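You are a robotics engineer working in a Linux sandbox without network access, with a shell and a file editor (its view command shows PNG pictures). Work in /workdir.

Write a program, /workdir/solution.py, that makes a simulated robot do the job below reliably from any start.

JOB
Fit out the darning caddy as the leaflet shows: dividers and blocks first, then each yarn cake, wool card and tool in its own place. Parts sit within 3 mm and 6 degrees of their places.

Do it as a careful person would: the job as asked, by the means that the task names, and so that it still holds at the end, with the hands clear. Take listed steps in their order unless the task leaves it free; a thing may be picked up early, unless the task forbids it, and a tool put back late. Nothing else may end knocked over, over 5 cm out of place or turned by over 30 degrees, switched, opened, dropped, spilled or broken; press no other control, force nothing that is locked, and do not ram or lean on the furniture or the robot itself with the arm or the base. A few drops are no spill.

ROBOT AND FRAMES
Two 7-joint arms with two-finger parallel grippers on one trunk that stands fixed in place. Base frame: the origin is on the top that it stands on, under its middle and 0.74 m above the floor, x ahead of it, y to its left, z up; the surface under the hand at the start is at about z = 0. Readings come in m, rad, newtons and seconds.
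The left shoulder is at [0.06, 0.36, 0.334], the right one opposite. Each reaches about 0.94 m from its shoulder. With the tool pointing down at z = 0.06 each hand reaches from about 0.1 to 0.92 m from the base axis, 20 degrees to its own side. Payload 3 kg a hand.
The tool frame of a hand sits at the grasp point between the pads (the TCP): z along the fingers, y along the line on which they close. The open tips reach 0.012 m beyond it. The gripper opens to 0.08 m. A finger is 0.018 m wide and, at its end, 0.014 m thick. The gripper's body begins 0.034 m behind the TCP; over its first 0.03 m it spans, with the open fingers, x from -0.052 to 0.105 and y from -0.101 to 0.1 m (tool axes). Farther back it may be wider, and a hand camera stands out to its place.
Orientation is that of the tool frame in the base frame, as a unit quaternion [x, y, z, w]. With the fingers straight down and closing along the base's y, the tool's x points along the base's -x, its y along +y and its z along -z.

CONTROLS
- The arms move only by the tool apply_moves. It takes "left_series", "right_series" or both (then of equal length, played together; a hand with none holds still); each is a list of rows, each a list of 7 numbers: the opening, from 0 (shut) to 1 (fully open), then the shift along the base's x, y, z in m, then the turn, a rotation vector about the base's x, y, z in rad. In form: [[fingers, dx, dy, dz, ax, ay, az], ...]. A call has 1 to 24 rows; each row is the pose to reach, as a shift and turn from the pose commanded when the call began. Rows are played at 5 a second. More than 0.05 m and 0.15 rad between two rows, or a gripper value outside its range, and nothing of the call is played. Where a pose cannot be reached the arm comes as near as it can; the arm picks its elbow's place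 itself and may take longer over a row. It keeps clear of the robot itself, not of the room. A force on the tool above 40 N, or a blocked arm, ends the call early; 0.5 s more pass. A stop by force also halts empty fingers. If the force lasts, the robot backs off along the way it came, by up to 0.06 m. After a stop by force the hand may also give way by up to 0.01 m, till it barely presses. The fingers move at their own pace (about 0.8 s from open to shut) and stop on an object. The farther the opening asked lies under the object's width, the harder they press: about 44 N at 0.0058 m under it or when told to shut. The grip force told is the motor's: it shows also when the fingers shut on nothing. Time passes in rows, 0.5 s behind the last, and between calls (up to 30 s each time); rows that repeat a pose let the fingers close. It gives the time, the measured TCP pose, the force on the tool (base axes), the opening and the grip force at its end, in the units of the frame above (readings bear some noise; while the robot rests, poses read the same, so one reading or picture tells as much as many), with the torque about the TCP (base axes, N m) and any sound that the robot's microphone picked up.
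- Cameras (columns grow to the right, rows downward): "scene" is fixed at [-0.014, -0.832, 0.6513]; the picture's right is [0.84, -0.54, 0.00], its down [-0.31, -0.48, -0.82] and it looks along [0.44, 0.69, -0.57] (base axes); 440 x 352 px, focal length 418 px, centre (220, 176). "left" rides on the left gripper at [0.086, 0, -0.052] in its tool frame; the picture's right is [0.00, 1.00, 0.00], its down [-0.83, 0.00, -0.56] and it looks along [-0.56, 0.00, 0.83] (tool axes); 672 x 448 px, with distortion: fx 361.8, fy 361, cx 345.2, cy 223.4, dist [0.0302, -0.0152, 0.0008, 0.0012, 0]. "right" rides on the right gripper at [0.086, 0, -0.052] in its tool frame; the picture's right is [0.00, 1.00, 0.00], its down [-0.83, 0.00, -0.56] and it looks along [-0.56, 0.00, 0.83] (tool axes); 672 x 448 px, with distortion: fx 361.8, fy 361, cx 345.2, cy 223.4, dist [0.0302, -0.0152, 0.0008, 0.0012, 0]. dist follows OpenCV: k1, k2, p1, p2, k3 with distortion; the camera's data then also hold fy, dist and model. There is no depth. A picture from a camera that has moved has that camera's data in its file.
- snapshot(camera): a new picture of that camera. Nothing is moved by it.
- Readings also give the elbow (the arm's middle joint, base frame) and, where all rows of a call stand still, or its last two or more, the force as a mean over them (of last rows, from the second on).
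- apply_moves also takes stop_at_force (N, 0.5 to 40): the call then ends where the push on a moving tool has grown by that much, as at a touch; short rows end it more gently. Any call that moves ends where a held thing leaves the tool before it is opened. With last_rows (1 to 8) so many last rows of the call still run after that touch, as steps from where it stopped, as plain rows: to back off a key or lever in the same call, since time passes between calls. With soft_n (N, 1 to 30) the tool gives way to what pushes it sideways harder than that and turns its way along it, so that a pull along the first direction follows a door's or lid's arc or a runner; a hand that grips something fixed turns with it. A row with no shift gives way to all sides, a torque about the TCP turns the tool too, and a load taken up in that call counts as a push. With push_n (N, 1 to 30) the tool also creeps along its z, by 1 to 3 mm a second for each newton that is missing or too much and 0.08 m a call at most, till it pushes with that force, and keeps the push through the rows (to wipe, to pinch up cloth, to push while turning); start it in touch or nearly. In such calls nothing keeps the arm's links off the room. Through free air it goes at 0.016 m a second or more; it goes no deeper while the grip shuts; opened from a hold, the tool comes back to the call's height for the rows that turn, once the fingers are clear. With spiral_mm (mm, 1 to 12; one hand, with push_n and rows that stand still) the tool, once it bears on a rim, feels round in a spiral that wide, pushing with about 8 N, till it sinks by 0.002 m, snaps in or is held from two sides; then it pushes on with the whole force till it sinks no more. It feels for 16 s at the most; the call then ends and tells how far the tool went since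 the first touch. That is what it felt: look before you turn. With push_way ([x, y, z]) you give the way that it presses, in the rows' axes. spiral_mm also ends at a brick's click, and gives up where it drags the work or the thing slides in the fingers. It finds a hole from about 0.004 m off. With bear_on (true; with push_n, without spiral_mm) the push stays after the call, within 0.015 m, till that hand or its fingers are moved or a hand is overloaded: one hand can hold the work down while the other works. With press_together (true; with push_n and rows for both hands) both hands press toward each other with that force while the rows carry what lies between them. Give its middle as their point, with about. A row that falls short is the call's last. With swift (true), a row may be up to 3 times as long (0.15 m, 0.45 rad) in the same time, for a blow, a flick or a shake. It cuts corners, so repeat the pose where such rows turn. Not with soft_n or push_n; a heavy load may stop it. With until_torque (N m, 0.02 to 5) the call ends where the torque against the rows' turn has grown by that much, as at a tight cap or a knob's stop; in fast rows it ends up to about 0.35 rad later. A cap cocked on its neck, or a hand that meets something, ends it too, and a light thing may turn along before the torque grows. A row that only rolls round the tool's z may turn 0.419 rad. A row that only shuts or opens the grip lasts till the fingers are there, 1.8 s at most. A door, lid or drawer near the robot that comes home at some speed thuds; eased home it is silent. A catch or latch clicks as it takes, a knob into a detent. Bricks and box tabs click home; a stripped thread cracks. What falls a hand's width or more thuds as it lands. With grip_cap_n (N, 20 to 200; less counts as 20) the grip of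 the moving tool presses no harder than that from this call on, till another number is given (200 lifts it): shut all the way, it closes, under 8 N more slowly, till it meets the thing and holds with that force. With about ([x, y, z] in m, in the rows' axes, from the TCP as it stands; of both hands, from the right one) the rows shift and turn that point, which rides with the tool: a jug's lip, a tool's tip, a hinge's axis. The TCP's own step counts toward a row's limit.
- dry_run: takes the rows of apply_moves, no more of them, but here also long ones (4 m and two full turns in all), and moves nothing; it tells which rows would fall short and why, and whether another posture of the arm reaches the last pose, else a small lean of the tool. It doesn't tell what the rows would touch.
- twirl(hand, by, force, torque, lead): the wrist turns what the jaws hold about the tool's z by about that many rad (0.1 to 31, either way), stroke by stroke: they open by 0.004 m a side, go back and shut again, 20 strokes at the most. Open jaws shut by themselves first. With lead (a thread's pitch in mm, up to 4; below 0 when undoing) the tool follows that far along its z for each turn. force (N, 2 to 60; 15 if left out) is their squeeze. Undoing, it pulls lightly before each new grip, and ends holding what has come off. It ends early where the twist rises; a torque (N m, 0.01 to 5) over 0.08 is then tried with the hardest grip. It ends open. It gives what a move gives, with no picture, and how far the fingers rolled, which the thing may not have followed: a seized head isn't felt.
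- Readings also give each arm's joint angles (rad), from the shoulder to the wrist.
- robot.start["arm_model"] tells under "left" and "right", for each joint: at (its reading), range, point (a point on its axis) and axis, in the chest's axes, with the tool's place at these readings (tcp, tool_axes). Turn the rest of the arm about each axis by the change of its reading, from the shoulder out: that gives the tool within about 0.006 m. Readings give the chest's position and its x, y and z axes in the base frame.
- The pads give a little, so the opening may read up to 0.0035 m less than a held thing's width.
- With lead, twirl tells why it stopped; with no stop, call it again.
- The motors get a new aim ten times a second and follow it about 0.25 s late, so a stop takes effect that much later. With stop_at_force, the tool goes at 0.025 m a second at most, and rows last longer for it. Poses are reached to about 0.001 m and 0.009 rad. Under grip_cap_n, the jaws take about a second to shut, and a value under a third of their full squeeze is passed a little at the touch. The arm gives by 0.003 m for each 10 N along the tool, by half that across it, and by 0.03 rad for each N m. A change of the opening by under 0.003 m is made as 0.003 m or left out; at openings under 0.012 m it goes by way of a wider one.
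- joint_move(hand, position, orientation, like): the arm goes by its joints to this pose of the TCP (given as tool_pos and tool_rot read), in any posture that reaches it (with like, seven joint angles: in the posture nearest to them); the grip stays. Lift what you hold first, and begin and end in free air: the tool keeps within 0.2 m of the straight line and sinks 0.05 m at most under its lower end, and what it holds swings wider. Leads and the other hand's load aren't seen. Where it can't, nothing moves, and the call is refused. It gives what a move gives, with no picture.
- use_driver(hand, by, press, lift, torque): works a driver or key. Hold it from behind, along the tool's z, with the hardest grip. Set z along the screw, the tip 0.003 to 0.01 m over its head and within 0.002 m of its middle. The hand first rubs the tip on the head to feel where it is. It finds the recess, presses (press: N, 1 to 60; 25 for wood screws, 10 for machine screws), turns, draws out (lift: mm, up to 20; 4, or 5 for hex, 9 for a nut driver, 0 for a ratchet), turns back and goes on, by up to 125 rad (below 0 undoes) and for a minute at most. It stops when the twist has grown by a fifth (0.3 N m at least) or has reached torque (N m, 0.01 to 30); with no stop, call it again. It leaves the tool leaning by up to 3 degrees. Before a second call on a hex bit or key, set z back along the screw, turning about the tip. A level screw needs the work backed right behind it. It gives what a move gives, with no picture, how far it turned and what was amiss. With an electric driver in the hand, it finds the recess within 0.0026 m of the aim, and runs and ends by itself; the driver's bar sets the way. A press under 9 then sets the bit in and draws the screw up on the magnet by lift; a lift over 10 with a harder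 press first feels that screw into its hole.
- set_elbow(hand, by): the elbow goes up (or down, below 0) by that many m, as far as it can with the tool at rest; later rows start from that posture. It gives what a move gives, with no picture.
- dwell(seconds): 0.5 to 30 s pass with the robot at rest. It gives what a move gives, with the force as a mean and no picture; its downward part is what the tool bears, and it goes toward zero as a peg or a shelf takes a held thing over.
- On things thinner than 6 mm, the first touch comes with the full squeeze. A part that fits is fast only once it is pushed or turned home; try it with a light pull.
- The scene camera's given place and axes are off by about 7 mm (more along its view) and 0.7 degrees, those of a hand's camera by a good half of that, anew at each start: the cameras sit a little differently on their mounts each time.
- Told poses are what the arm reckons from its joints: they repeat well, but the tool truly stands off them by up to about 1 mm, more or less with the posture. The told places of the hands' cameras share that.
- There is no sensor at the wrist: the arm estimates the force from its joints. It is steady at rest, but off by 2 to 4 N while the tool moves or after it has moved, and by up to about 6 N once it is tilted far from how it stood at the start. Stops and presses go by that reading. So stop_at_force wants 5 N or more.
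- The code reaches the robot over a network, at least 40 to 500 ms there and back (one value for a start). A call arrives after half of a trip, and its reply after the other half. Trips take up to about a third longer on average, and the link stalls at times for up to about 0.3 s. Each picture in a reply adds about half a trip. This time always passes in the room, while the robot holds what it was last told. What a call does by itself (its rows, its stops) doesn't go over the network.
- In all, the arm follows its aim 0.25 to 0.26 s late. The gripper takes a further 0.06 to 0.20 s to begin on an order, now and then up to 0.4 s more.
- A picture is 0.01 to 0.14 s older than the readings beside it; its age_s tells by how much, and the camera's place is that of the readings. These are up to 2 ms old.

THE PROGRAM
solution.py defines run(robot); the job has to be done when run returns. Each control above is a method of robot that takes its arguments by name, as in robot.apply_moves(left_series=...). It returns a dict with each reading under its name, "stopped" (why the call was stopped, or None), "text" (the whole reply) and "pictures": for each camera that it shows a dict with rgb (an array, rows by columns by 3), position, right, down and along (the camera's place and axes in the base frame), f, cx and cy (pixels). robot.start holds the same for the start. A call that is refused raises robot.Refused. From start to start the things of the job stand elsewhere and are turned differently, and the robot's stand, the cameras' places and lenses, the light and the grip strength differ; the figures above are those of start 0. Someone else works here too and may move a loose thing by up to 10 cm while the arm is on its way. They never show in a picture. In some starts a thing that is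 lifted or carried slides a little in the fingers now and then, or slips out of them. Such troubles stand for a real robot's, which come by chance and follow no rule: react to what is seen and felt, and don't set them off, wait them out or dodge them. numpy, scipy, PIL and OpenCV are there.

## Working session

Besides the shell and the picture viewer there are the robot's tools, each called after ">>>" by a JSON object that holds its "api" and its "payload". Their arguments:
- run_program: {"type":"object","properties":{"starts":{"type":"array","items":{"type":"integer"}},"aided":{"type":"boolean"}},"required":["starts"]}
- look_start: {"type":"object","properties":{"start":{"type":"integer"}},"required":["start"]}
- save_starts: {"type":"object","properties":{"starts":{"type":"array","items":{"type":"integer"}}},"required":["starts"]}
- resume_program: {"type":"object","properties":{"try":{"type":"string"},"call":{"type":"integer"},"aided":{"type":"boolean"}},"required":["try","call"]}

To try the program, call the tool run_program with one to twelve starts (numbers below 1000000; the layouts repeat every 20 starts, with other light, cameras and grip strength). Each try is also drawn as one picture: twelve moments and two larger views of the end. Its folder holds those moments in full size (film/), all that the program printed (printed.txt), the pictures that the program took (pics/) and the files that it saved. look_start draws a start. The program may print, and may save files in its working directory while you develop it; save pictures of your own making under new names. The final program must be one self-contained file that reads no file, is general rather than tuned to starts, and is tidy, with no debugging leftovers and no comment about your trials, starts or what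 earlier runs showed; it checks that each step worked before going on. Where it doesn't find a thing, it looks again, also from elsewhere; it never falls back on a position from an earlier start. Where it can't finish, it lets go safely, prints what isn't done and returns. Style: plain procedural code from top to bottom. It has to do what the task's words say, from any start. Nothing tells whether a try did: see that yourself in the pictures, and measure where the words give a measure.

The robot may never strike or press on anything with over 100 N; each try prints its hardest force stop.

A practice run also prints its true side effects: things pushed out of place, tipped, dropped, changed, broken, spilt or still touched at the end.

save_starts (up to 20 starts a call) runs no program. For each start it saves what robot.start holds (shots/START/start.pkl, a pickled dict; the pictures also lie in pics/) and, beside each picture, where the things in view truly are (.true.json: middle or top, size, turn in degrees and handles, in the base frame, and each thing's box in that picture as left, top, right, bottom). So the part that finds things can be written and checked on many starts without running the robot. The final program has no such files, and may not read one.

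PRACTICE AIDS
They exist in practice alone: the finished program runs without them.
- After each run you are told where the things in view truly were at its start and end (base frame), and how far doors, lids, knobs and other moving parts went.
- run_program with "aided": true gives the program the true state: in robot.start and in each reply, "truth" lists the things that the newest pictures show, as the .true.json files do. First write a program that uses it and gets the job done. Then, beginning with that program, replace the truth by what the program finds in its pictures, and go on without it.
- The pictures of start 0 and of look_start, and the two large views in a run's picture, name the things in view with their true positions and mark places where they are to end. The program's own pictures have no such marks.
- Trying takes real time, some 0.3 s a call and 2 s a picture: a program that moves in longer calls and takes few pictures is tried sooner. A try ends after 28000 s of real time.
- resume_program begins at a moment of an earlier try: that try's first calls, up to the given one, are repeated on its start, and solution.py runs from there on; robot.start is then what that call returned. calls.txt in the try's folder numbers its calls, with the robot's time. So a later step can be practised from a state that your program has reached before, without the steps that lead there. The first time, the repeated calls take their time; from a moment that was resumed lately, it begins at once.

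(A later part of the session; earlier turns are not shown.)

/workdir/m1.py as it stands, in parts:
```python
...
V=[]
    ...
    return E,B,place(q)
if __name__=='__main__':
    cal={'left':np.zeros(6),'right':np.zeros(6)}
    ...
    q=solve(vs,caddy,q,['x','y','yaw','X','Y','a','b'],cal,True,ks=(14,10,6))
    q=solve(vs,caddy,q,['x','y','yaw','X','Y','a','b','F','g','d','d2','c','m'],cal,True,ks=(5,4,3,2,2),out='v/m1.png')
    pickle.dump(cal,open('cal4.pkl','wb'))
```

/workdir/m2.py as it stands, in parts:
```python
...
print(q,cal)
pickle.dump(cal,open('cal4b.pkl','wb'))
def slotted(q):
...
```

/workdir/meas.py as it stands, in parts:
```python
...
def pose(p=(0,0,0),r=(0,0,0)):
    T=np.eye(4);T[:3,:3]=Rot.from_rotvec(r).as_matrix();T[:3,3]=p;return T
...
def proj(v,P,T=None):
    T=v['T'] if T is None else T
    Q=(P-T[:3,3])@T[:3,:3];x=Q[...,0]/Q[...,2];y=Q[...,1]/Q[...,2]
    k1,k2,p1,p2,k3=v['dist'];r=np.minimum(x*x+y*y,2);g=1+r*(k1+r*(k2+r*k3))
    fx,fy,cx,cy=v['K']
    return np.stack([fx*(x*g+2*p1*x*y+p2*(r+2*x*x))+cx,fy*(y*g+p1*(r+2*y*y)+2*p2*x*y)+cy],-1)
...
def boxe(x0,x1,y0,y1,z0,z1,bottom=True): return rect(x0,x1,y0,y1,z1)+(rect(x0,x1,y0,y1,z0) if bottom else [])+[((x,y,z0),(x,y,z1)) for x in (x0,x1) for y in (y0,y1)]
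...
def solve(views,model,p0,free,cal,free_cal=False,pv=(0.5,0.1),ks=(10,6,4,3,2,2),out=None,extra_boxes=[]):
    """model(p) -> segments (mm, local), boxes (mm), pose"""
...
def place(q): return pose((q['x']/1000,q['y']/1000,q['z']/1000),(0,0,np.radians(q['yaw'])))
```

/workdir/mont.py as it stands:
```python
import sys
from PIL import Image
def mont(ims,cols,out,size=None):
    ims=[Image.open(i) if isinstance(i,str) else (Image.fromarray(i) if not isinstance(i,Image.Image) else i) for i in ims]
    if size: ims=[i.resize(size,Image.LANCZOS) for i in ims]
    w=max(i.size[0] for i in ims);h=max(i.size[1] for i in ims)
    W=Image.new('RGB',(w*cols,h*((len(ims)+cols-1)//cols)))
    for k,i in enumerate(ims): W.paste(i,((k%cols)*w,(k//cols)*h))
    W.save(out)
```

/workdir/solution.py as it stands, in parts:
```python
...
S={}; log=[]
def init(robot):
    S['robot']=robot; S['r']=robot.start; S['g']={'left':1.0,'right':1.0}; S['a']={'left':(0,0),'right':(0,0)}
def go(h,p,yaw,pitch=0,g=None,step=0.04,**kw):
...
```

View /workdir/v/m2.png

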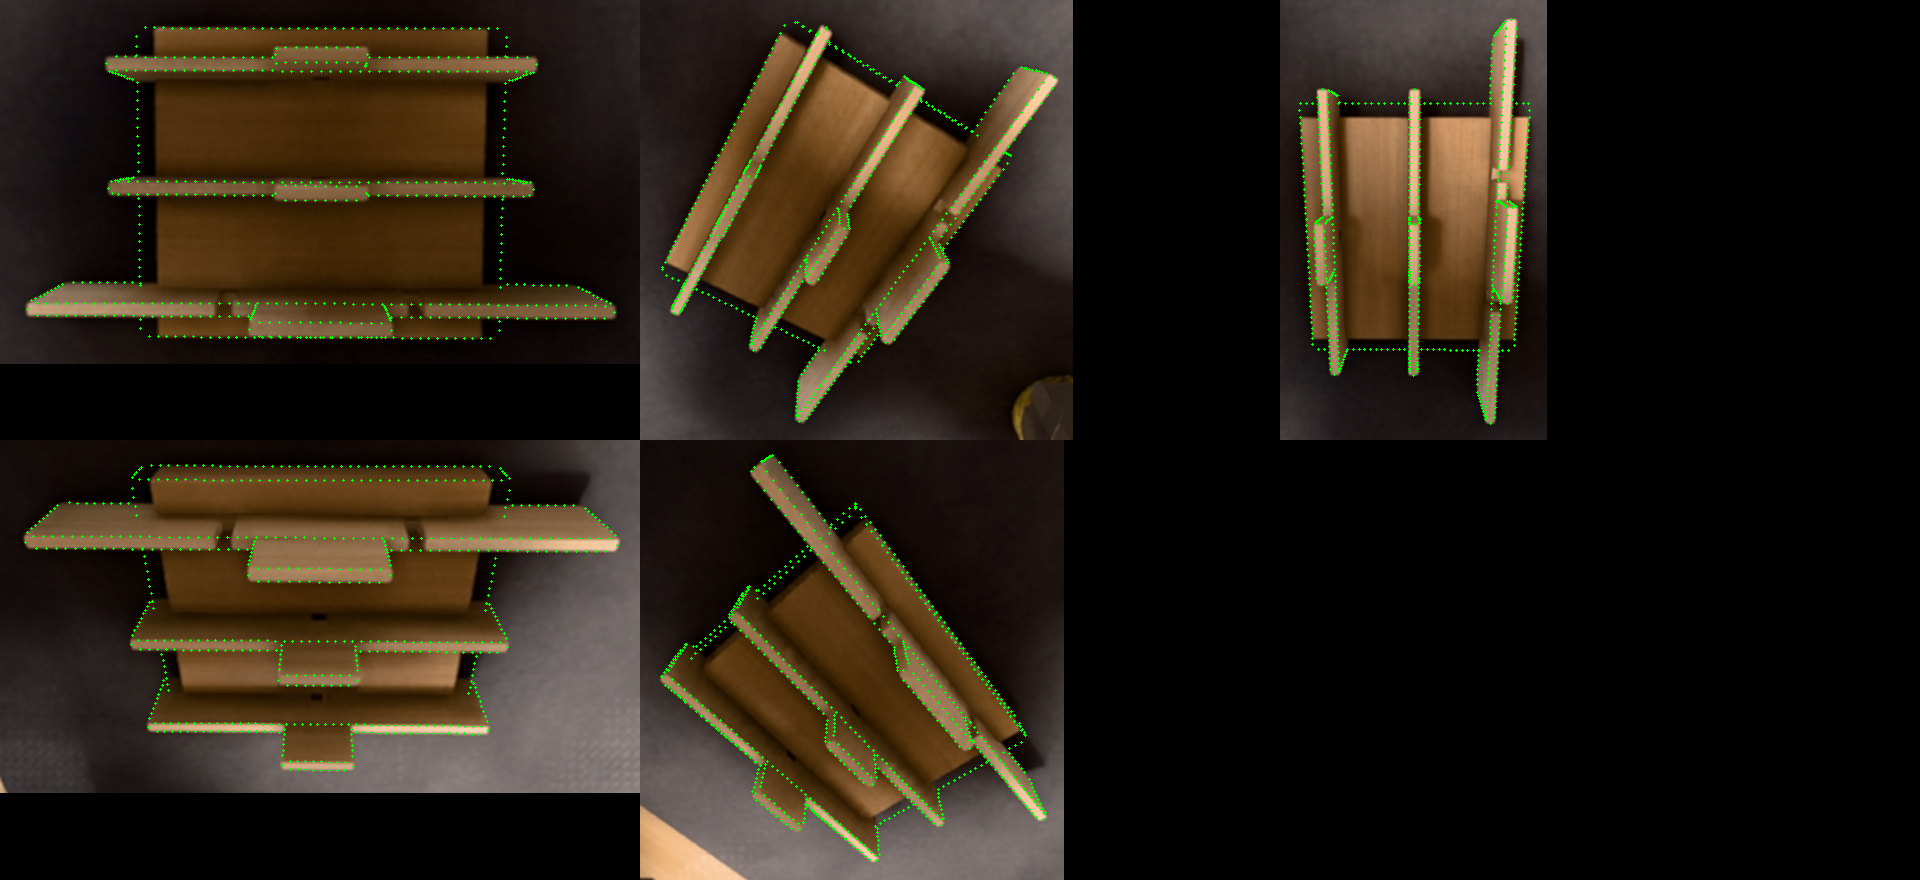

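```bash
cd /workdir; cat > m3.py <<'EOF'
from m1 import *
from mont import mont
cal=pickle.load(open('cal4b.pkl','rb'))
for v in V: c=cal[v['hand']]; v['T']=v['told']@pose(c[:3]/1000,np.radians(c[3:]))
def rectify(v,o,ex,xr,zr,s=5,ez=(0,0,1)):
    xs=np.arange(xr[0],xr[1],1/s);zs=np.arange(zr[1],zr[0],-1/s)
    P=np.array(o)+(xs[None,:,None]*np.array(ex)+zs[:,None,None]*np.array(ez))/1000
    uv=proj(v,P).astype(np.float32);im=cv2.remap(v['rgb'],uv[...,0],uv[...,1],cv2.INTER_CUBIC)
    im=(255*(im/255.)**0.7).astype(np.uint8)
    for x in range(xr[0]//10*10,xr[1],10):
        if x>=xr[0]: im[::4,int((x-xr[0])*s)]=(0,255,0);cv2.putText(im,str(x),(int((x-xr[0])*s),10),0,0.35,(255,255,0))
    for z in range(zr[0]//10*10+10,zr[1],10):
        im[int((zr[1]-z)*s),::4]=(0,255,0);cv2.putText(im,str(z),(0,int((zr[1]-z)*s)),0,0.35,(255,255,0))
    return im
def face(v,o):
    d=np.array(o)-v['T'][:3,3];d[2]=0;d/=np.linalg.norm(d);return np.array([d[1],-d[0],0])
if __name__=='__main__':
    ims=[]
    ims.append(rectify(V[52],[0.42,0.12,0.2-0.061],(1,0,0),(-35,35),(-10,100)))
    ims.append(rectify(V[44],[0.42,0.12,0.2-0.048],(1,0,0),(-5,65),(-10,100)))
    ims.append(rectify(V[56],[0.42,0.12,0.2-0.059],(1,0,0),(-20,20),(-10,100)))
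    ims.append(rectify(V[60],[0.42,0.12,0.2-0.065],(1,0,0),(-20,20),(-10,100)))
    a=np.hstack(ims);ims=[]
    o=[0.3455,-0.412,0.009];ims.append(rectify(V[24],o,face(V[24],o),(-35,35),(-10,100)))
    o=[0.509,0.271,0.009];ims.append(rectify(V[33],o,face(V[33],o),(-35,35),(-10,100)))
    a=np.hstack([a]+ims)
    b=np.hstack([rectify(V[23],[0.3455,-0.22,0.013],(0,1,0),(-100,100),(0,100)),rectify(V[16],[0.474,-0.235,0.013],(0,1,0),(-80,80),(0,100))])
    mont([a,b],1,'v/m1.png')
EOF
python3 m3.py
```

```text
(no output)
```

View /workdir/v/m1.png

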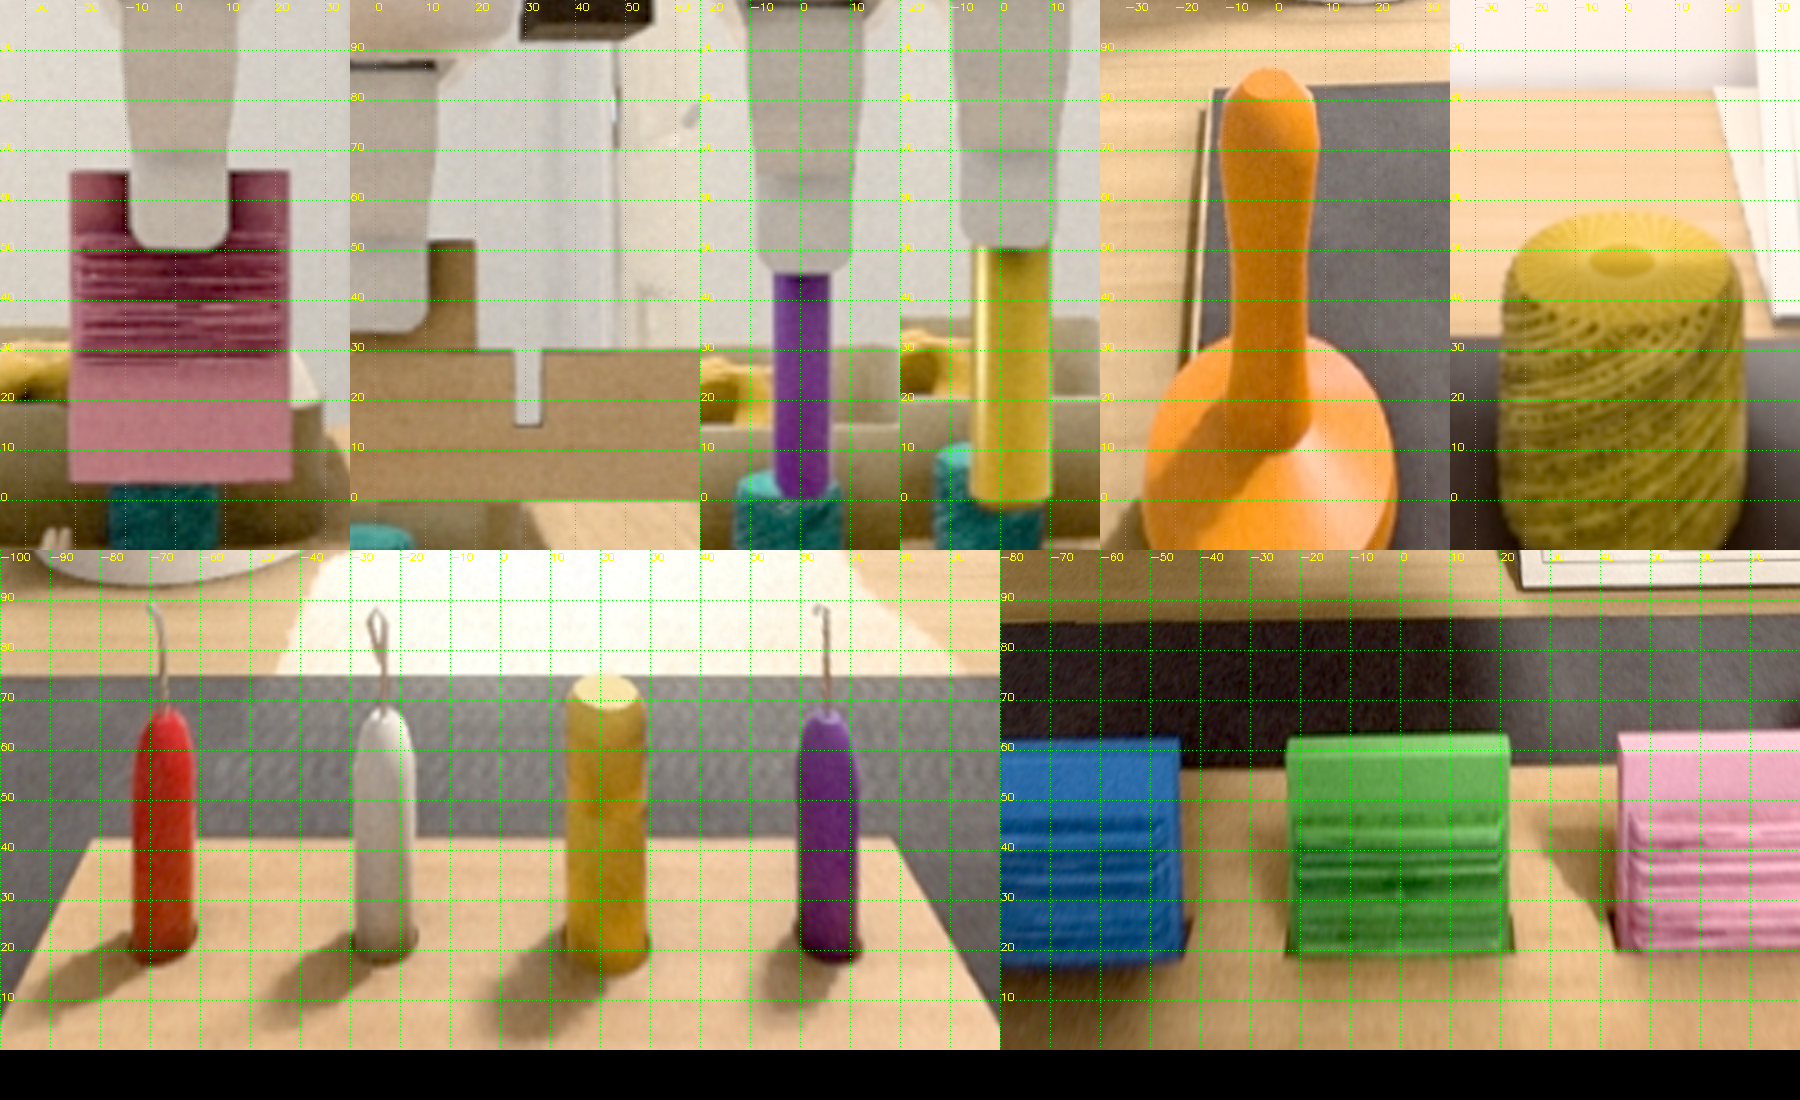

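```bash
cd /workdir; cat > m4.py <<'EOF'
from m3 import *
for i in (42,43,44,50,51,52,53,54,55,56,58,59,60):
    r=V[i]['r'];print(V[i]['name'],r['left_opening'],r['left_tool_pos'],r['left_grip_force'],[ (t['centre'],t['tilt']) for t in L[i][2]['truth'] if t['name'][:4] in V[i]['name'].replace('card','darn').replace('tool','shor') and abs(t['centre'][1]-r['left_tool_pos'][1])<0.01 and abs(t['centre'][0]-r['left_tool_pos'][0])<0.01])
mont([cv2.resize(V[i]['rgb'][::-1,::-1][0:300,260:400],None,fx=2.2,fy=2.2,interpolation=cv2.INTER_CUBIC) for i in (50,51,42,43,58,59)],6,'v/m1.png')
EOF
python3 m4.py
```

```text
long_own0 0.0035 [0.3778, 0.3097, 0.0611] 24.2 [([0.377, 0.31, 0.039], 0)]
long_own 0.0035 [0.3785, 0.3103, 0.2008] 23.7 [([0.378, 0.31, 0.179], 0)]
long_side 0.0035 [0.4193, 0.1198, 0.199] 23.6 [([0.419, 0.12, 0.177], 0)]
card_own0 0.0058 [0.4739, -0.1689, 0.0743] 24.0 [([0.474, -0.169, 0.045], 2)]
card_own 0.0058 [0.4734, -0.1689, 0.199] 24.5 [([0.474, -0.169, 0.169], 1)]
card_side 0.0058 [0.4199, 0.1197, 0.2007] 23.9 [([0.42, 0.12, 0.171], 2)]
card_side 0.0058 [0.4194, 0.1195, 0.2001] 24.5 [([0.419, 0.12, 0.171], 2)]
tool_own0 0.011 [0.3453, -0.1537, 0.0719] 23.7 [([0.345, -0.153, 0.058], 1)]
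tool_own 0.011 [0.3459, -0.1541, 0.1998] 24.4 [([0.345, -0.154, 0.186], 1)]
tool_side 0.011 [0.419, 0.1196, 0.2003] 23.8 [([0.418, 0.12, 0.186], 0)]
needle_own0 0.0154 [0.3442, -0.1982, 0.078] 25.4 [([0.345, -0.198, 0.05], 0)]
needle_own 0.0154 [0.3449, -0.1979, 0.2004] 25.1 [([0.346, -0.198, 0.172], 0)]
needle_side 0.0154 [0.4198, 0.1193, 0.1994] 25.2 [([0.42, 0.119, 0.171], 1)]
```

View /workdir/v/m1.png

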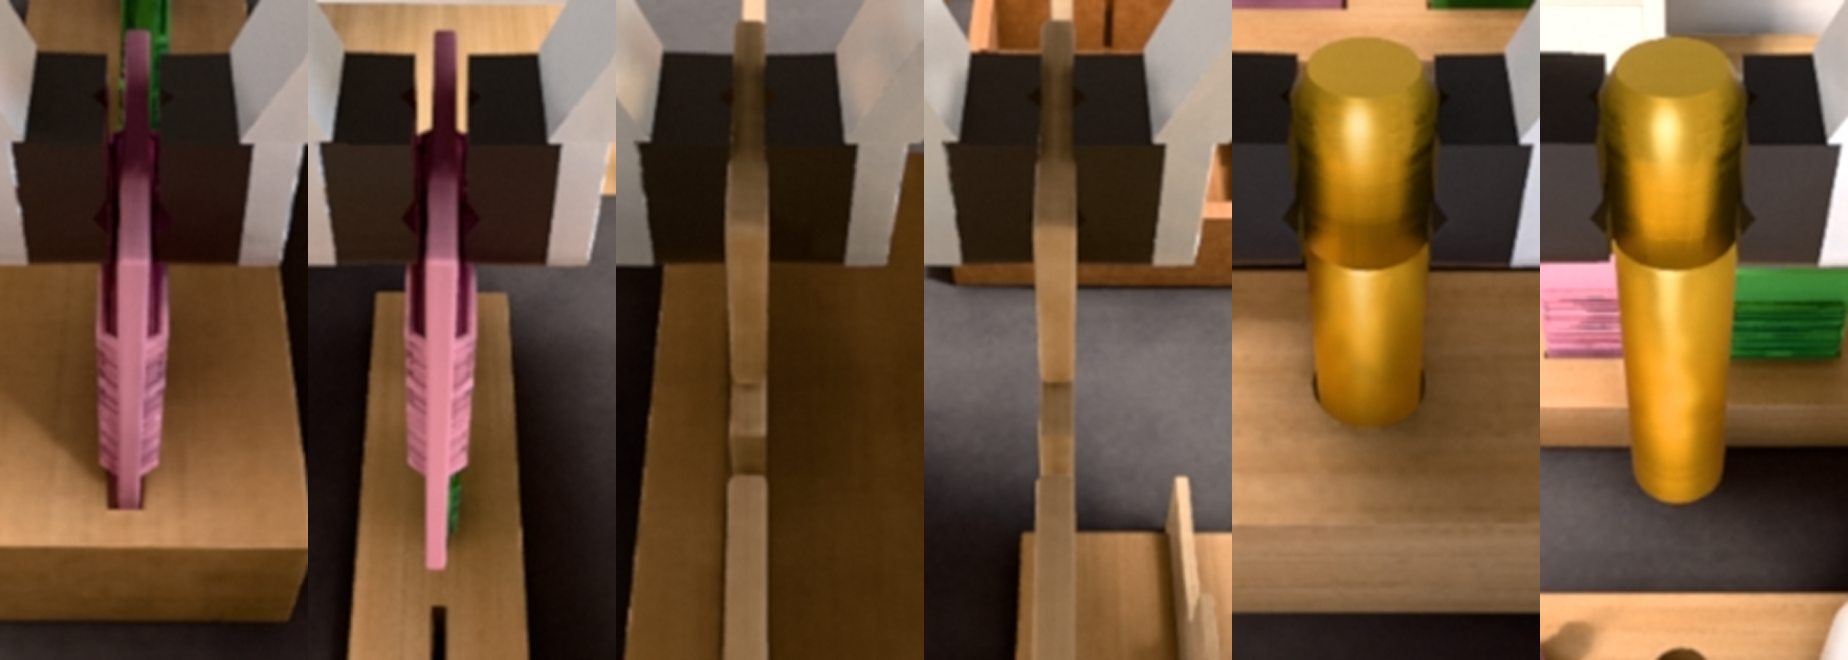

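```bash
cd /workdir; cat > m4.py <<'EOF'
from m3 import *
ref=None
for i in (44,48,52,56,60):
    v=V[i];r=v['r']
    im=rectify(v,[0.45,0.3,0.009],(1,0,0),(0,150),(-120,100),s=2,ez=(0,1,0))
    g=cv2.cvtColor(im,cv2.COLOR_RGB2GRAY).astype(np.float32)
    pix=proj(v,np.array([[0.509,0.271,0.033]]))[0]
    c=v['rgb'][280:400,200:330].astype(np.float32).mean(2)[::1]
    c=v['rgb'][60:220,130:290].astype(np.float32).mean(2)
    if ref is None: ref=c;p0=pix
    print(v['name'],L[i][2]['pictures']['right']['age_s'],v['told'][:3,3]*1000,v['told'][:3,2]*1000,'pred',pix-p0,'seen',np.array(cv2.phaseCorrelate(ref,c,cv2.createHanningWindow(c.shape[::-1],cv2.CV_32F))[0]),r['right_joint angles'])
EOF
python3 m4.py
```

```text
long_side 0.121 [ 421.  -149.8  213.7] [  2.8  995.04 -99.39] pred [0. 0.] seen [0. 0.] [1.747, -0.431, -1.14, 2.649, 1.103, 0.365, -2.014]
short_side 0.114 [ 421.2 -149.8  213.6] [   3.32  994.92 -100.64] pred [0.33 0.63] seen [-0.28  0.27] [1.712, -0.393, -1.107, 2.641, 1.15, 0.4, -2.046]
card_side 0.112 [ 420.6 -149.8  214. ] [  0.29 995.28 -97.  ] pred [-1.67 -1.04] seen [-1.82  1.18] [1.651, -0.349, -1.051, 2.634, 1.194, 0.447, -2.07]
tool_side 0.127 [ 420.5 -149.5  213.9] [  0.32 995.21 -97.75] pred [-2.07 -0.58] seen [-3.15 -1.04] [1.639, -0.34, -1.038, 2.632, 1.203, 0.456, -2.072]
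needle_side 0.135 [ 420.7 -149.9  213.3] [  6.43 995.24 -97.29] pred [ 0.8  -0.23] seen [ 0.23 -0.85] [1.635, -0.339, -1.035, 2.634, 1.218, 0.452, -2.084]
```

```bash
cd /workdir; cat exlib.txt > solution.py; cat >> solution.py <<'EOF'
import cv2
def run(robot):
    init(robot)
    np.set_printoptions(precision=2,suppress=True,linewidth=200)
    def cam(s,h):
        p=s['pictures'][h];return np.array(p['position']),Rot.from_matrix(np.column_stack([p['right'],p['down'],p['along']])),p['rgb'][:300].astype(np.float32).mean(2)
    go('left',[0.42,0.50,0.30],0)
    h='right'
    for tgt,yaw in (([0.36,0.02,0.15],90),([0.40,-0.2,0.16],0),([0.36,0.04,0.15],45)):
        r=go(h,tgt,yaw)
        a=cam(robot.snapshot(camera=h),h)
        for k in range(2):
            b=cam(robot.snapshot(camera=h),h) if k==0 else (robot.dwell(seconds=1),cam(robot.snapshot(camera=h),h))[1]
            print('settle',(b[0]-a[0])*1000,(b[1]*a[1].inv()).as_rotvec()*1000,np.array(cv2.phaseCorrelate(a[2],b[2])[0]))
    def step(d,n=1,**kw):
        nonlocal b
        rows=[[1.0]+[float(x)/1000*k/n for x in d] for k in range(1,n+1)]
        r=robot.apply_moves(right_series=rows,**kw); S['r']=r
        c=cam(robot.snapshot(camera=h),h)
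        p=np.array(r['right_tool_pos'])
        print(d,n,kw or '','tcp',(p-np.array(tgt))*1000,'rot',(c[1]*b[1].inv()).as_rotvec()*1000,r['right_force'],r['t'])
    step([0,0,0,0,0,0])
    for k in range(4): step([0.2,0,0,0,0,0])
    for k in range(3): step([-0.2,0,0,0,0,0])
    for k in range(3): step([0,0,0,0,0,2])
    for k in range(2): step([0,0,0,0,0,-2])
    for k in range(3): step([0,0,-3,0,0,0],3,stop_at_force=6)
    step([0,0,-20,0,0,0],8,stop_at_force=6)
    step([0,0,10,0,0,0],2)
    step([0,0,-3,0,0,0],3)
    step([0,0,-3,0,0,0],3)
EOF
```

```text
(no output)
```

>>> {"api": "run_program", "payload": {"starts": [4], "aided": true}}

```text
start 4: the program ran to its end; ended at 37 s after 56 calls; force stops 0; side effects: none; picture: runs/007_start4/film.png
truly, at the start (base frame, m): long divider middle [0.378, 0.31, 0.039], turned -90.0 degrees; short divider middle [0.34, 0.31, 0.038], turned -90.0 degrees; short divider middle [0.302, 0.31, 0.038], turned -90.0 degrees; yarn cake middle [0.509, 0.271, 0.033], turned -16.0 degrees; yarn cake middle [0.418, 0.454, 0.033], turned -9.0 degrees; yarn cake middle [0.492, -0.087, 0.033], turned -153.0 degrees; slotted block middle [0.5, 0.07, 0.031], turned -90.0 degrees; drilled block middle [0.471, -0.008, 0.031], turned -179.0 degrees; small darning mushroom middle [0.345, -0.412, 0.051], turned 167.0 degrees; darning wool card middle [0.473, -0.301, 0.044], turned -90.0 degrees; darning wool card middle [0.473, -0.169, 0.044], turned -90.0 degrees; darning wool card middle [0.473, -0.235, 0.044], turned -90.0 degrees; short loom pick middle [0.345, -0.286, 0.058], turned -90.0 degrees; short crochet hook middle [0.345, -0.154, 0.058], turned -90.0 degrees; latch hook middle [0.345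, -0.242, 0.058], turned -90.0 degrees; needle case middle [0.345, -0.198, 0.05], turned -90.0 degrees
truly, at the end (base frame, m): short divider middle [0.34, 0.31, 0.038], turned -90.0 degrees; short divider middle [0.302, 0.31, 0.038], turned -90.0 degrees; yarn cake middle [0.509, 0.271, 0.033], turned -16.0 degrees; yarn cake middle [0.492, -0.087, 0.033], turned -153.0 degrees; slotted block middle [0.5, 0.07, 0.031], turned -90.0 degrees; drilled block middle [0.471, -0.008, 0.031], turned -179.0 degrees; small darning mushroom middle [0.345, -0.412, 0.051], turned 167.0 degrees; darning wool card middle [0.473, -0.301, 0.044], turned -90.0 degrees; darning wool card middle [0.473, -0.169, 0.044], turned -90.0 degrees; darning wool card middle [0.473, -0.235, 0.044], turned -90.0 degrees; short loom pick middle [0.345, -0.286, 0.058], turned -90.0 degrees; short crochet hook middle [0.345, -0.154, 0.058], turned -90.0 degrees; latch hook middle [0.345, -0.242, 0.058], turned -90.0 degrees; needle case middle [0.345, -0.198, 0.05], turned -90.0 degrees; darning caddy middle [0.355, 0.02, 0.028], turned -90.0 degrees; black project board middle [0.385, 0.02, 0.005], turned -90.0 degrees
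settle [ 0.  -0.1 -0.1] [ 0.78  0.28 -0.96] [ 0.56 -0.05]
settle [ 0.  -0.4  0. ] [ 1.86  0.43 -2.86] [0.95 0.28]
settle [-0.1  0.1  0. ] [-0.51 -0.    0.77] [ 1.32 -1.27]
settle [-0.2  0.2 -0.2] [-1.32  0.17  2.49] [ 1.08 -0.36]
settle [-0.2 -0.2 -0.2] [ 0.93  0.83 -0.4 ] [0.24 1.22]
settle [-0.4 -0.3 -0.3] [ 2.42  0.59 -3.35] [0.48 3.  ]
[0, 0, 0, 0, 0, 0] 1  tcp [-0.4  0.3  0.2] rot [ 0.   -0.03  0.03] [-0.1, -1.7, -0.7] 17.0
[0.2, 0, 0, 0, 0, 0] 1  tcp [-0.4  0.3  0.2] rot [ 0.   -0.03  0.03] [-0.1, -1.7, -0.7] 17.8
[0.2, 0, 0, 0, 0, 0] 1  tcp [0.7 0.1 0.1] rot [-0.4  -0.06  0.28] [-0.2, -1.7, -0.1] 18.7
[0.2, 0, 0, 0, 0, 0] 1  tcp [0.6 0.1 0.1] rot [-0.46 -0.13  0.41] [-0.2, -1.6, -0.1] 19.5
[0.2, 0, 0, 0, 0, 0] 1  tcp [0.6 0.1 0.1] rot [-0.46 -0.13  0.41] [-0.1, -1.7, -0.2] 20.4
[-0.2, 0, 0, 0, 0, 0] 1  tcp [0.6 0.1 0.1] rot [-0.46 -0.13  0.41] [-0.2, -1.7, -0.1] 21.2
[-0.2, 0, 0, 0, 0, 0] 1  tcp [0.6 0.1 0.1] rot [-0.46 -0.13  0.41] [-0.1, -1.7, -0.1] 22.0
[-0.2, 0, 0, 0, 0, 0] 1  tcp [0.6 0.1 0.1] rot [-0.44 -0.15  0.41] [-0.2, -1.7, -0.2] 22.9
[0, 0, 0, 0, 0, 2] 1  tcp [0.6 0.1 0.1] rot [-0.43 -0.13  0.34] [-0.2, -1.7, -0.1] 23.7
[0, 0, 0, 0, 0, 2] 1  tcp [0.6 0.1 0.1] rot [-0.46 -0.13  0.41] [-0.2, -1.7, -0.1] 24.5
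[0, 0, 0, 0, 0, 2] 1  tcp [0.  0.2 0.2] rot [-0.46 -0.61  9.08] [0.4, -1.1, -0.2] 25.4
[0, 0, 0, 0, 0, -2] 1  tcp [0.1 0.1 0.1] rot [-0.44 -0.42  8.79] [0.3, -1.0, -0.1] 26.2
[0, 0, 0, 0, 0, -2] 1  tcp [0.1 0.2 0.2] rot [-0.41 -0.47  8.82] [0.4, -1.0, -0.2] 27.4
[0, 0, -3, 0, 0, 0] 3 {'stop_at_force': 6} tcp [ 0.2  0.1 -3.2] rot [-0.38 -0.08  0.35] [0.8, -1.0, 1.0] 28.6
[0, 0, -3, 0, 0, 0] 3 {'stop_at_force': 6} tcp [ 0.3  0.1 -5.8] rot [-0.01 -0.43  0.45] [-0.5, -0.7, 1.9] 30.1
[0, 0, -3, 0, 0, 0] 3 {'stop_at_force': 6} tcp [ 0.4  0.  -9.1] rot [ 0.12 -0.6   0.16] [-1.0, -1.1, 1.1] 31.3
[0, 0, -20, 0, 0, 0] 8 {'stop_at_force': 6} tcp [  0.3   0.8 -29.2] rot [ 0.3  -0.12  0.75] [-1.6, 0.6, 1.5] 33.5
[0, 0, 10, 0, 0, 0] 2  tcp [  0.2   0.1 -19. ] rot [-0.21 -0.46 -0.25] [-1.0, -2.9, -1.9] 34.6
[0, 0, -3, 0, 0, 0] 3  tcp [  0.4   0.6 -22.1] rot [-0.05 -0.3   0.57] [-1.3, -3.0, -0.9] 35.8
[0, 0, -3, 0, 0, 0] 3  tcp [  0.4   0.5 -25.2] rot [ 0.19 -0.25  0.4 ] [-0.3, -2.1, -0.2] 37.1
```

```bash
cd /workdir; head -12 $(ls -d runs/* | tail -1)/printed.txt
```

```text
settle [ 0.  -0.1 -0.1] [ 0.78  0.28 -0.96] [ 0.56 -0.05]
settle [ 0.  -0.4  0. ] [ 1.86  0.43 -2.86] [0.95 0.28]
settle [-0.1  0.1  0. ] [-0.51 -0.    0.77] [ 1.32 -1.27]
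settle [-0.2  0.2 -0.2] [-1.32  0.17  2.49] [ 1.08 -0.36]
settle [-0.2 -0.2 -0.2] [ 0.93  0.83 -0.4 ] [0.24 1.22]
settle [-0.4 -0.3 -0.3] [ 2.42  0.59 -3.35] [0.48 3.  ]
[0, 0, 0, 0, 0, 0] 1  tcp [-0.4  0.3  0.2] rot [ 0.   -0.03  0.03] [-0.1, -1.7, -0.7] 17.0
[0.2, 0, 0, 0, 0, 0] 1  tcp [-0.4  0.3  0.2] rot [ 0.   -0.03  0.03] [-0.1, -1.7, -0.7] 17.8
[0.2, 0, 0, 0, 0, 0] 1  tcp [0.7 0.1 0.1] rot [-0.4  -0.06  0.28] [-0.2, -1.7, -0.1] 18.7
[0.2, 0, 0, 0, 0, 0] 1  tcp [0.6 0.1 0.1] rot [-0.46 -0.13  0.41] [-0.2, -1.6, -0.1] 19.5
[0.2, 0, 0, 0, 0, 0] 1  tcp [0.6 0.1 0.1] rot [-0.46 -0.13  0.41] [-0.1, -1.7, -0.2] 20.4
[-0.2, 0, 0, 0, 0, 0] 1  tcp [0.6 0.1 0.1] rot [-0.46 -0.13  0.41] [-0.2, -1.7, -0.1] 21.2
```

```bash
cd /workdir; cat exlib.txt > solution.py; cat >> solution.py <<'EOF'
def run(robot):
    init(robot)
    np.set_printoptions(precision=2,suppress=True,linewidth=200)
    rng=np.random.default_rng(0)
    def state(h):
        r=robot.dwell(seconds=0.7);S['r']=r
        p=robot.snapshot(camera=h)['pictures'][h]
        return np.array(r[h+'_tool_pos']),Rot.from_matrix(np.column_stack([p['right'],p['down'],p['along']]))
    def play(h,rows,**kw):
        S['r']=robot.apply_moves(**{h+'_series':[[1.0]+[float(x)/1000 for x in d] for d in rows]},**kw)
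    res={}
    for h,tgt,yaw in (('right',[0.36,0.02,0.13],90),('right',[0.31,-0.05,0.13],0),('left',[0.36,0.08,0.13],-90),('left',[0.31,-0.08,0.13],-20)):
        o='left' if h=='right' else 'right'
        go(o,[0.42,0.5 if o=='left' else -0.5,0.3],0)
        go(h,tgt,yaw)
        for mode in ('plain','hop','dither','stair'):
            for rep in range(2):
                p0,R0=state(h)
                p0=p0+rng.normal(0,0.001,3);R0=Rot.from_rotvec([0,0,rng.normal(0,0.006)])*R0
                def err():
                    p,R=state(h);return np.concatenate([(p-p0),(R*R0.inv()).as_rotvec()])*1000
                e=err();seq=[]
                for it in range(4):
                    d=-e
                    if mode=='plain': play(h,[d])
                    if mode=='hop':
                        w=np.array([2,2,5,0,0,20]);play(h,[d+w,d+w,d+w*0.6,d+w*0.3,d+w*0.1,d])
                    if mode=='dither':
                        play(h,[d+a*np.array([np.cos(k*np.pi/2),np.sin(k*np.pi/2),0,0,0,8*np.cos(k*np.pi/2)]) for k,a in enumerate(np.linspace(2.5,0,14))])
                    if mode=='stair':
                        w=np.array([0,0,6,0,0,0]);play(h,[d+w,d+w,d+w*0.7,d+w*0.4,d+w*0.2,d])
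                    e=err();seq.append([np.hypot(e[0],e[1]),abs(e[5])])
                play(h,[[0,0,-k,0,0,0] for k in (1,2,3)]);e2=err();play(h,[[0,0,3,0,0,0]])
                seq.append([np.hypot(*(e2-e)[:2]),abs((e2-e)[5])])
                res.setdefault(mode,[]).append(seq)
    for m,a in res.items():
        a=np.array(a);print(m,'xy rms',np.sqrt((a[...,0]**2).mean(0)),'max',a[...,0].max(0),'yaw rms',np.sqrt((a[...,1]**2).mean(0)),'max',a[...,1].max(0))
EOF
```

```text
(no output)
```

>>> {"api": "run_program", "payload": {"starts": [4], "aided": true}}

```text
start 4: the program ran to its end; ended at 627 s after 648 calls; force stops 0; side effects: none; picture: runs/008_start4/film.png
truly, at the start (base frame, m): long divider middle [0.378, 0.31, 0.039], turned -90.0 degrees; short divider middle [0.34, 0.31, 0.038], turned -90.0 degrees; short divider middle [0.302, 0.31, 0.038], turned -90.0 degrees; yarn cake middle [0.509, 0.271, 0.033], turned -16.0 degrees; yarn cake middle [0.418, 0.454, 0.033], turned -9.0 degrees; yarn cake middle [0.492, -0.087, 0.033], turned -153.0 degrees; slotted block middle [0.5, 0.07, 0.031], turned -90.0 degrees; drilled block middle [0.471, -0.008, 0.031], turned -179.0 degrees; small darning mushroom middle [0.345, -0.412, 0.051], turned 167.0 degrees; darning wool card middle [0.473, -0.301, 0.044], turned -90.0 degrees; darning wool card middle [0.473, -0.169, 0.044], turned -90.0 degrees; darning wool card middle [0.473, -0.235, 0.044], turned -90.0 degrees; short loom pick middle [0.345, -0.286, 0.058], turned -90.0 degrees; short crochet hook middle [0.345, -0.154, 0.058], turned -90.0 degrees; latch hook middle [0.345, -0.242, 0.058], turned -90.0 degrees; needle case middle [0.345, -0.198, 0.05],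 turned -90.0 degrees
truly, at the end (base frame, m): long divider middle [0.378, 0.31, 0.039], turned -90.0 degrees; short divider middle [0.34, 0.31, 0.038], turned -90.0 degrees; short divider middle [0.302, 0.31, 0.038], turned -90.0 degrees; yarn cake middle [0.509, 0.271, 0.033], turned -16.0 degrees; yarn cake middle [0.418, 0.454, 0.033], turned -9.0 degrees; yarn cake middle [0.492, -0.087, 0.033], turned -153.0 degrees; slotted block middle [0.5, 0.07, 0.031], turned -90.0 degrees; drilled block middle [0.471, -0.008, 0.031], turned -179.0 degrees; small darning mushroom middle [0.345, -0.412, 0.051], turned 167.0 degrees; darning wool card middle [0.473, -0.301, 0.044], turned -90.0 degrees; darning wool card middle [0.473, -0.169, 0.044], turned -90.0 degrees; darning wool card middle [0.473, -0.235, 0.044], turned -90.0 degrees; short loom pick middle [0.345, -0.286, 0.058], turned -90.0 degrees; short crochet hook middle [0.345, -0.154, 0.058], turned -90.0 degrees; latch hook middle [0.345, -0.242, 0.058], turned -90.0 degrees; needle case middle [0.345, -0.198, 0.05], turned -90.0 degrees
plain xy rms [0.65 0.56 0.6  0.46 0.23] max [1.16 0.8  0.88 0.77 0.4 ] yaw rms [3.02 2.33 2.78 3.15 0.29] max [6.22 4.79 5.41 6.62 0.48]
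hop xy rms [0.53 0.44 0.37 0.27 0.24] max [0.82 0.87 0.53 0.32 0.36] yaw rms [2.75 2.98 3.91 3.67 0.2 ] max [4.72 5.44 5.59 7.27 0.37]
dither xy rms [0.6  0.71 0.69 0.58 0.49] max [0.9  1.13 1.08 1.12 0.78] yaw rms [4.54 3.95 1.81 3.64 0.28] max [8.1  7.04 3.75 6.91 0.56]
stair xy rms [0.44 0.52 0.51 0.43 0.35] max [0.69 0.79 0.9  0.71 0.51] yaw rms [3.96 2.47 3.59 4.23 0.24] max [6.31 3.84 7.66 7.35 0.49]
```

```bash
cd /workdir; cat > m5.py <<'EOF'
from m3 import *
def box(q): return boxe(-q['X'],q['X'],-q['Y'],q['Y'],0,q['H'],False),[((-q['X'],-q['Y'],0),(q['X'],q['Y'],q['H']))],place(q)
solve([v for v in V if v['name']=='tools'],box,dict(x=345,y=-220,z=9,yaw=0,X=26,Y=90,H=28),['x','y','yaw','X','Y','H'],cal,ks=(12,8,5,3,2,2))
solve([v for v in V if v['name']=='cards'],box,dict(x=475,y=-235,z=9,yaw=0,X=26,Y=95,H=24),['x','y','yaw','X','Y','H'],cal,ks=(8,5,3,2,2))
a=rectify(V[34],[0,0,0.06],(0,-1,0),(-820,-420),(200,640),s=1,ez=(1,0,0));b=rectify(V[35],[0,0,0.06],(0,-1,0),(-820,-420),(200,640),s=1,ez=(1,0,0))
c=rectify(V[41],[0,0,0.009],(0,-1,0),(-500,480),(160,600),s=1,ez=(1,0,0))
mont([np.hstack([a,b,c])],1,'v/m1.png')
EOF
sed -i 's/xr\[0\]\/\/10\*10,xr\[1\],10/xr[0]\/\/10*10,xr[1],10 if s>2 else 50/; s/zr\[0\]\/\/10\*10+10,zr\[1\],10/zr[0]\/\/10*10+10,zr[1],10 if s>2 else 50/' m3.py; python3 m5.py
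```

```text
{'x': 346.77, 'y': -220.51, 'yaw': 0.0, 'X': 26.07, 'Y': 90.05, 'H': 28.29} mad 0.109
{'x': 476.38, 'y': -235.1, 'yaw': 0.0, 'X': 26.02, 'Y': 95.07, 'H': 24.09} mad 0.114
```

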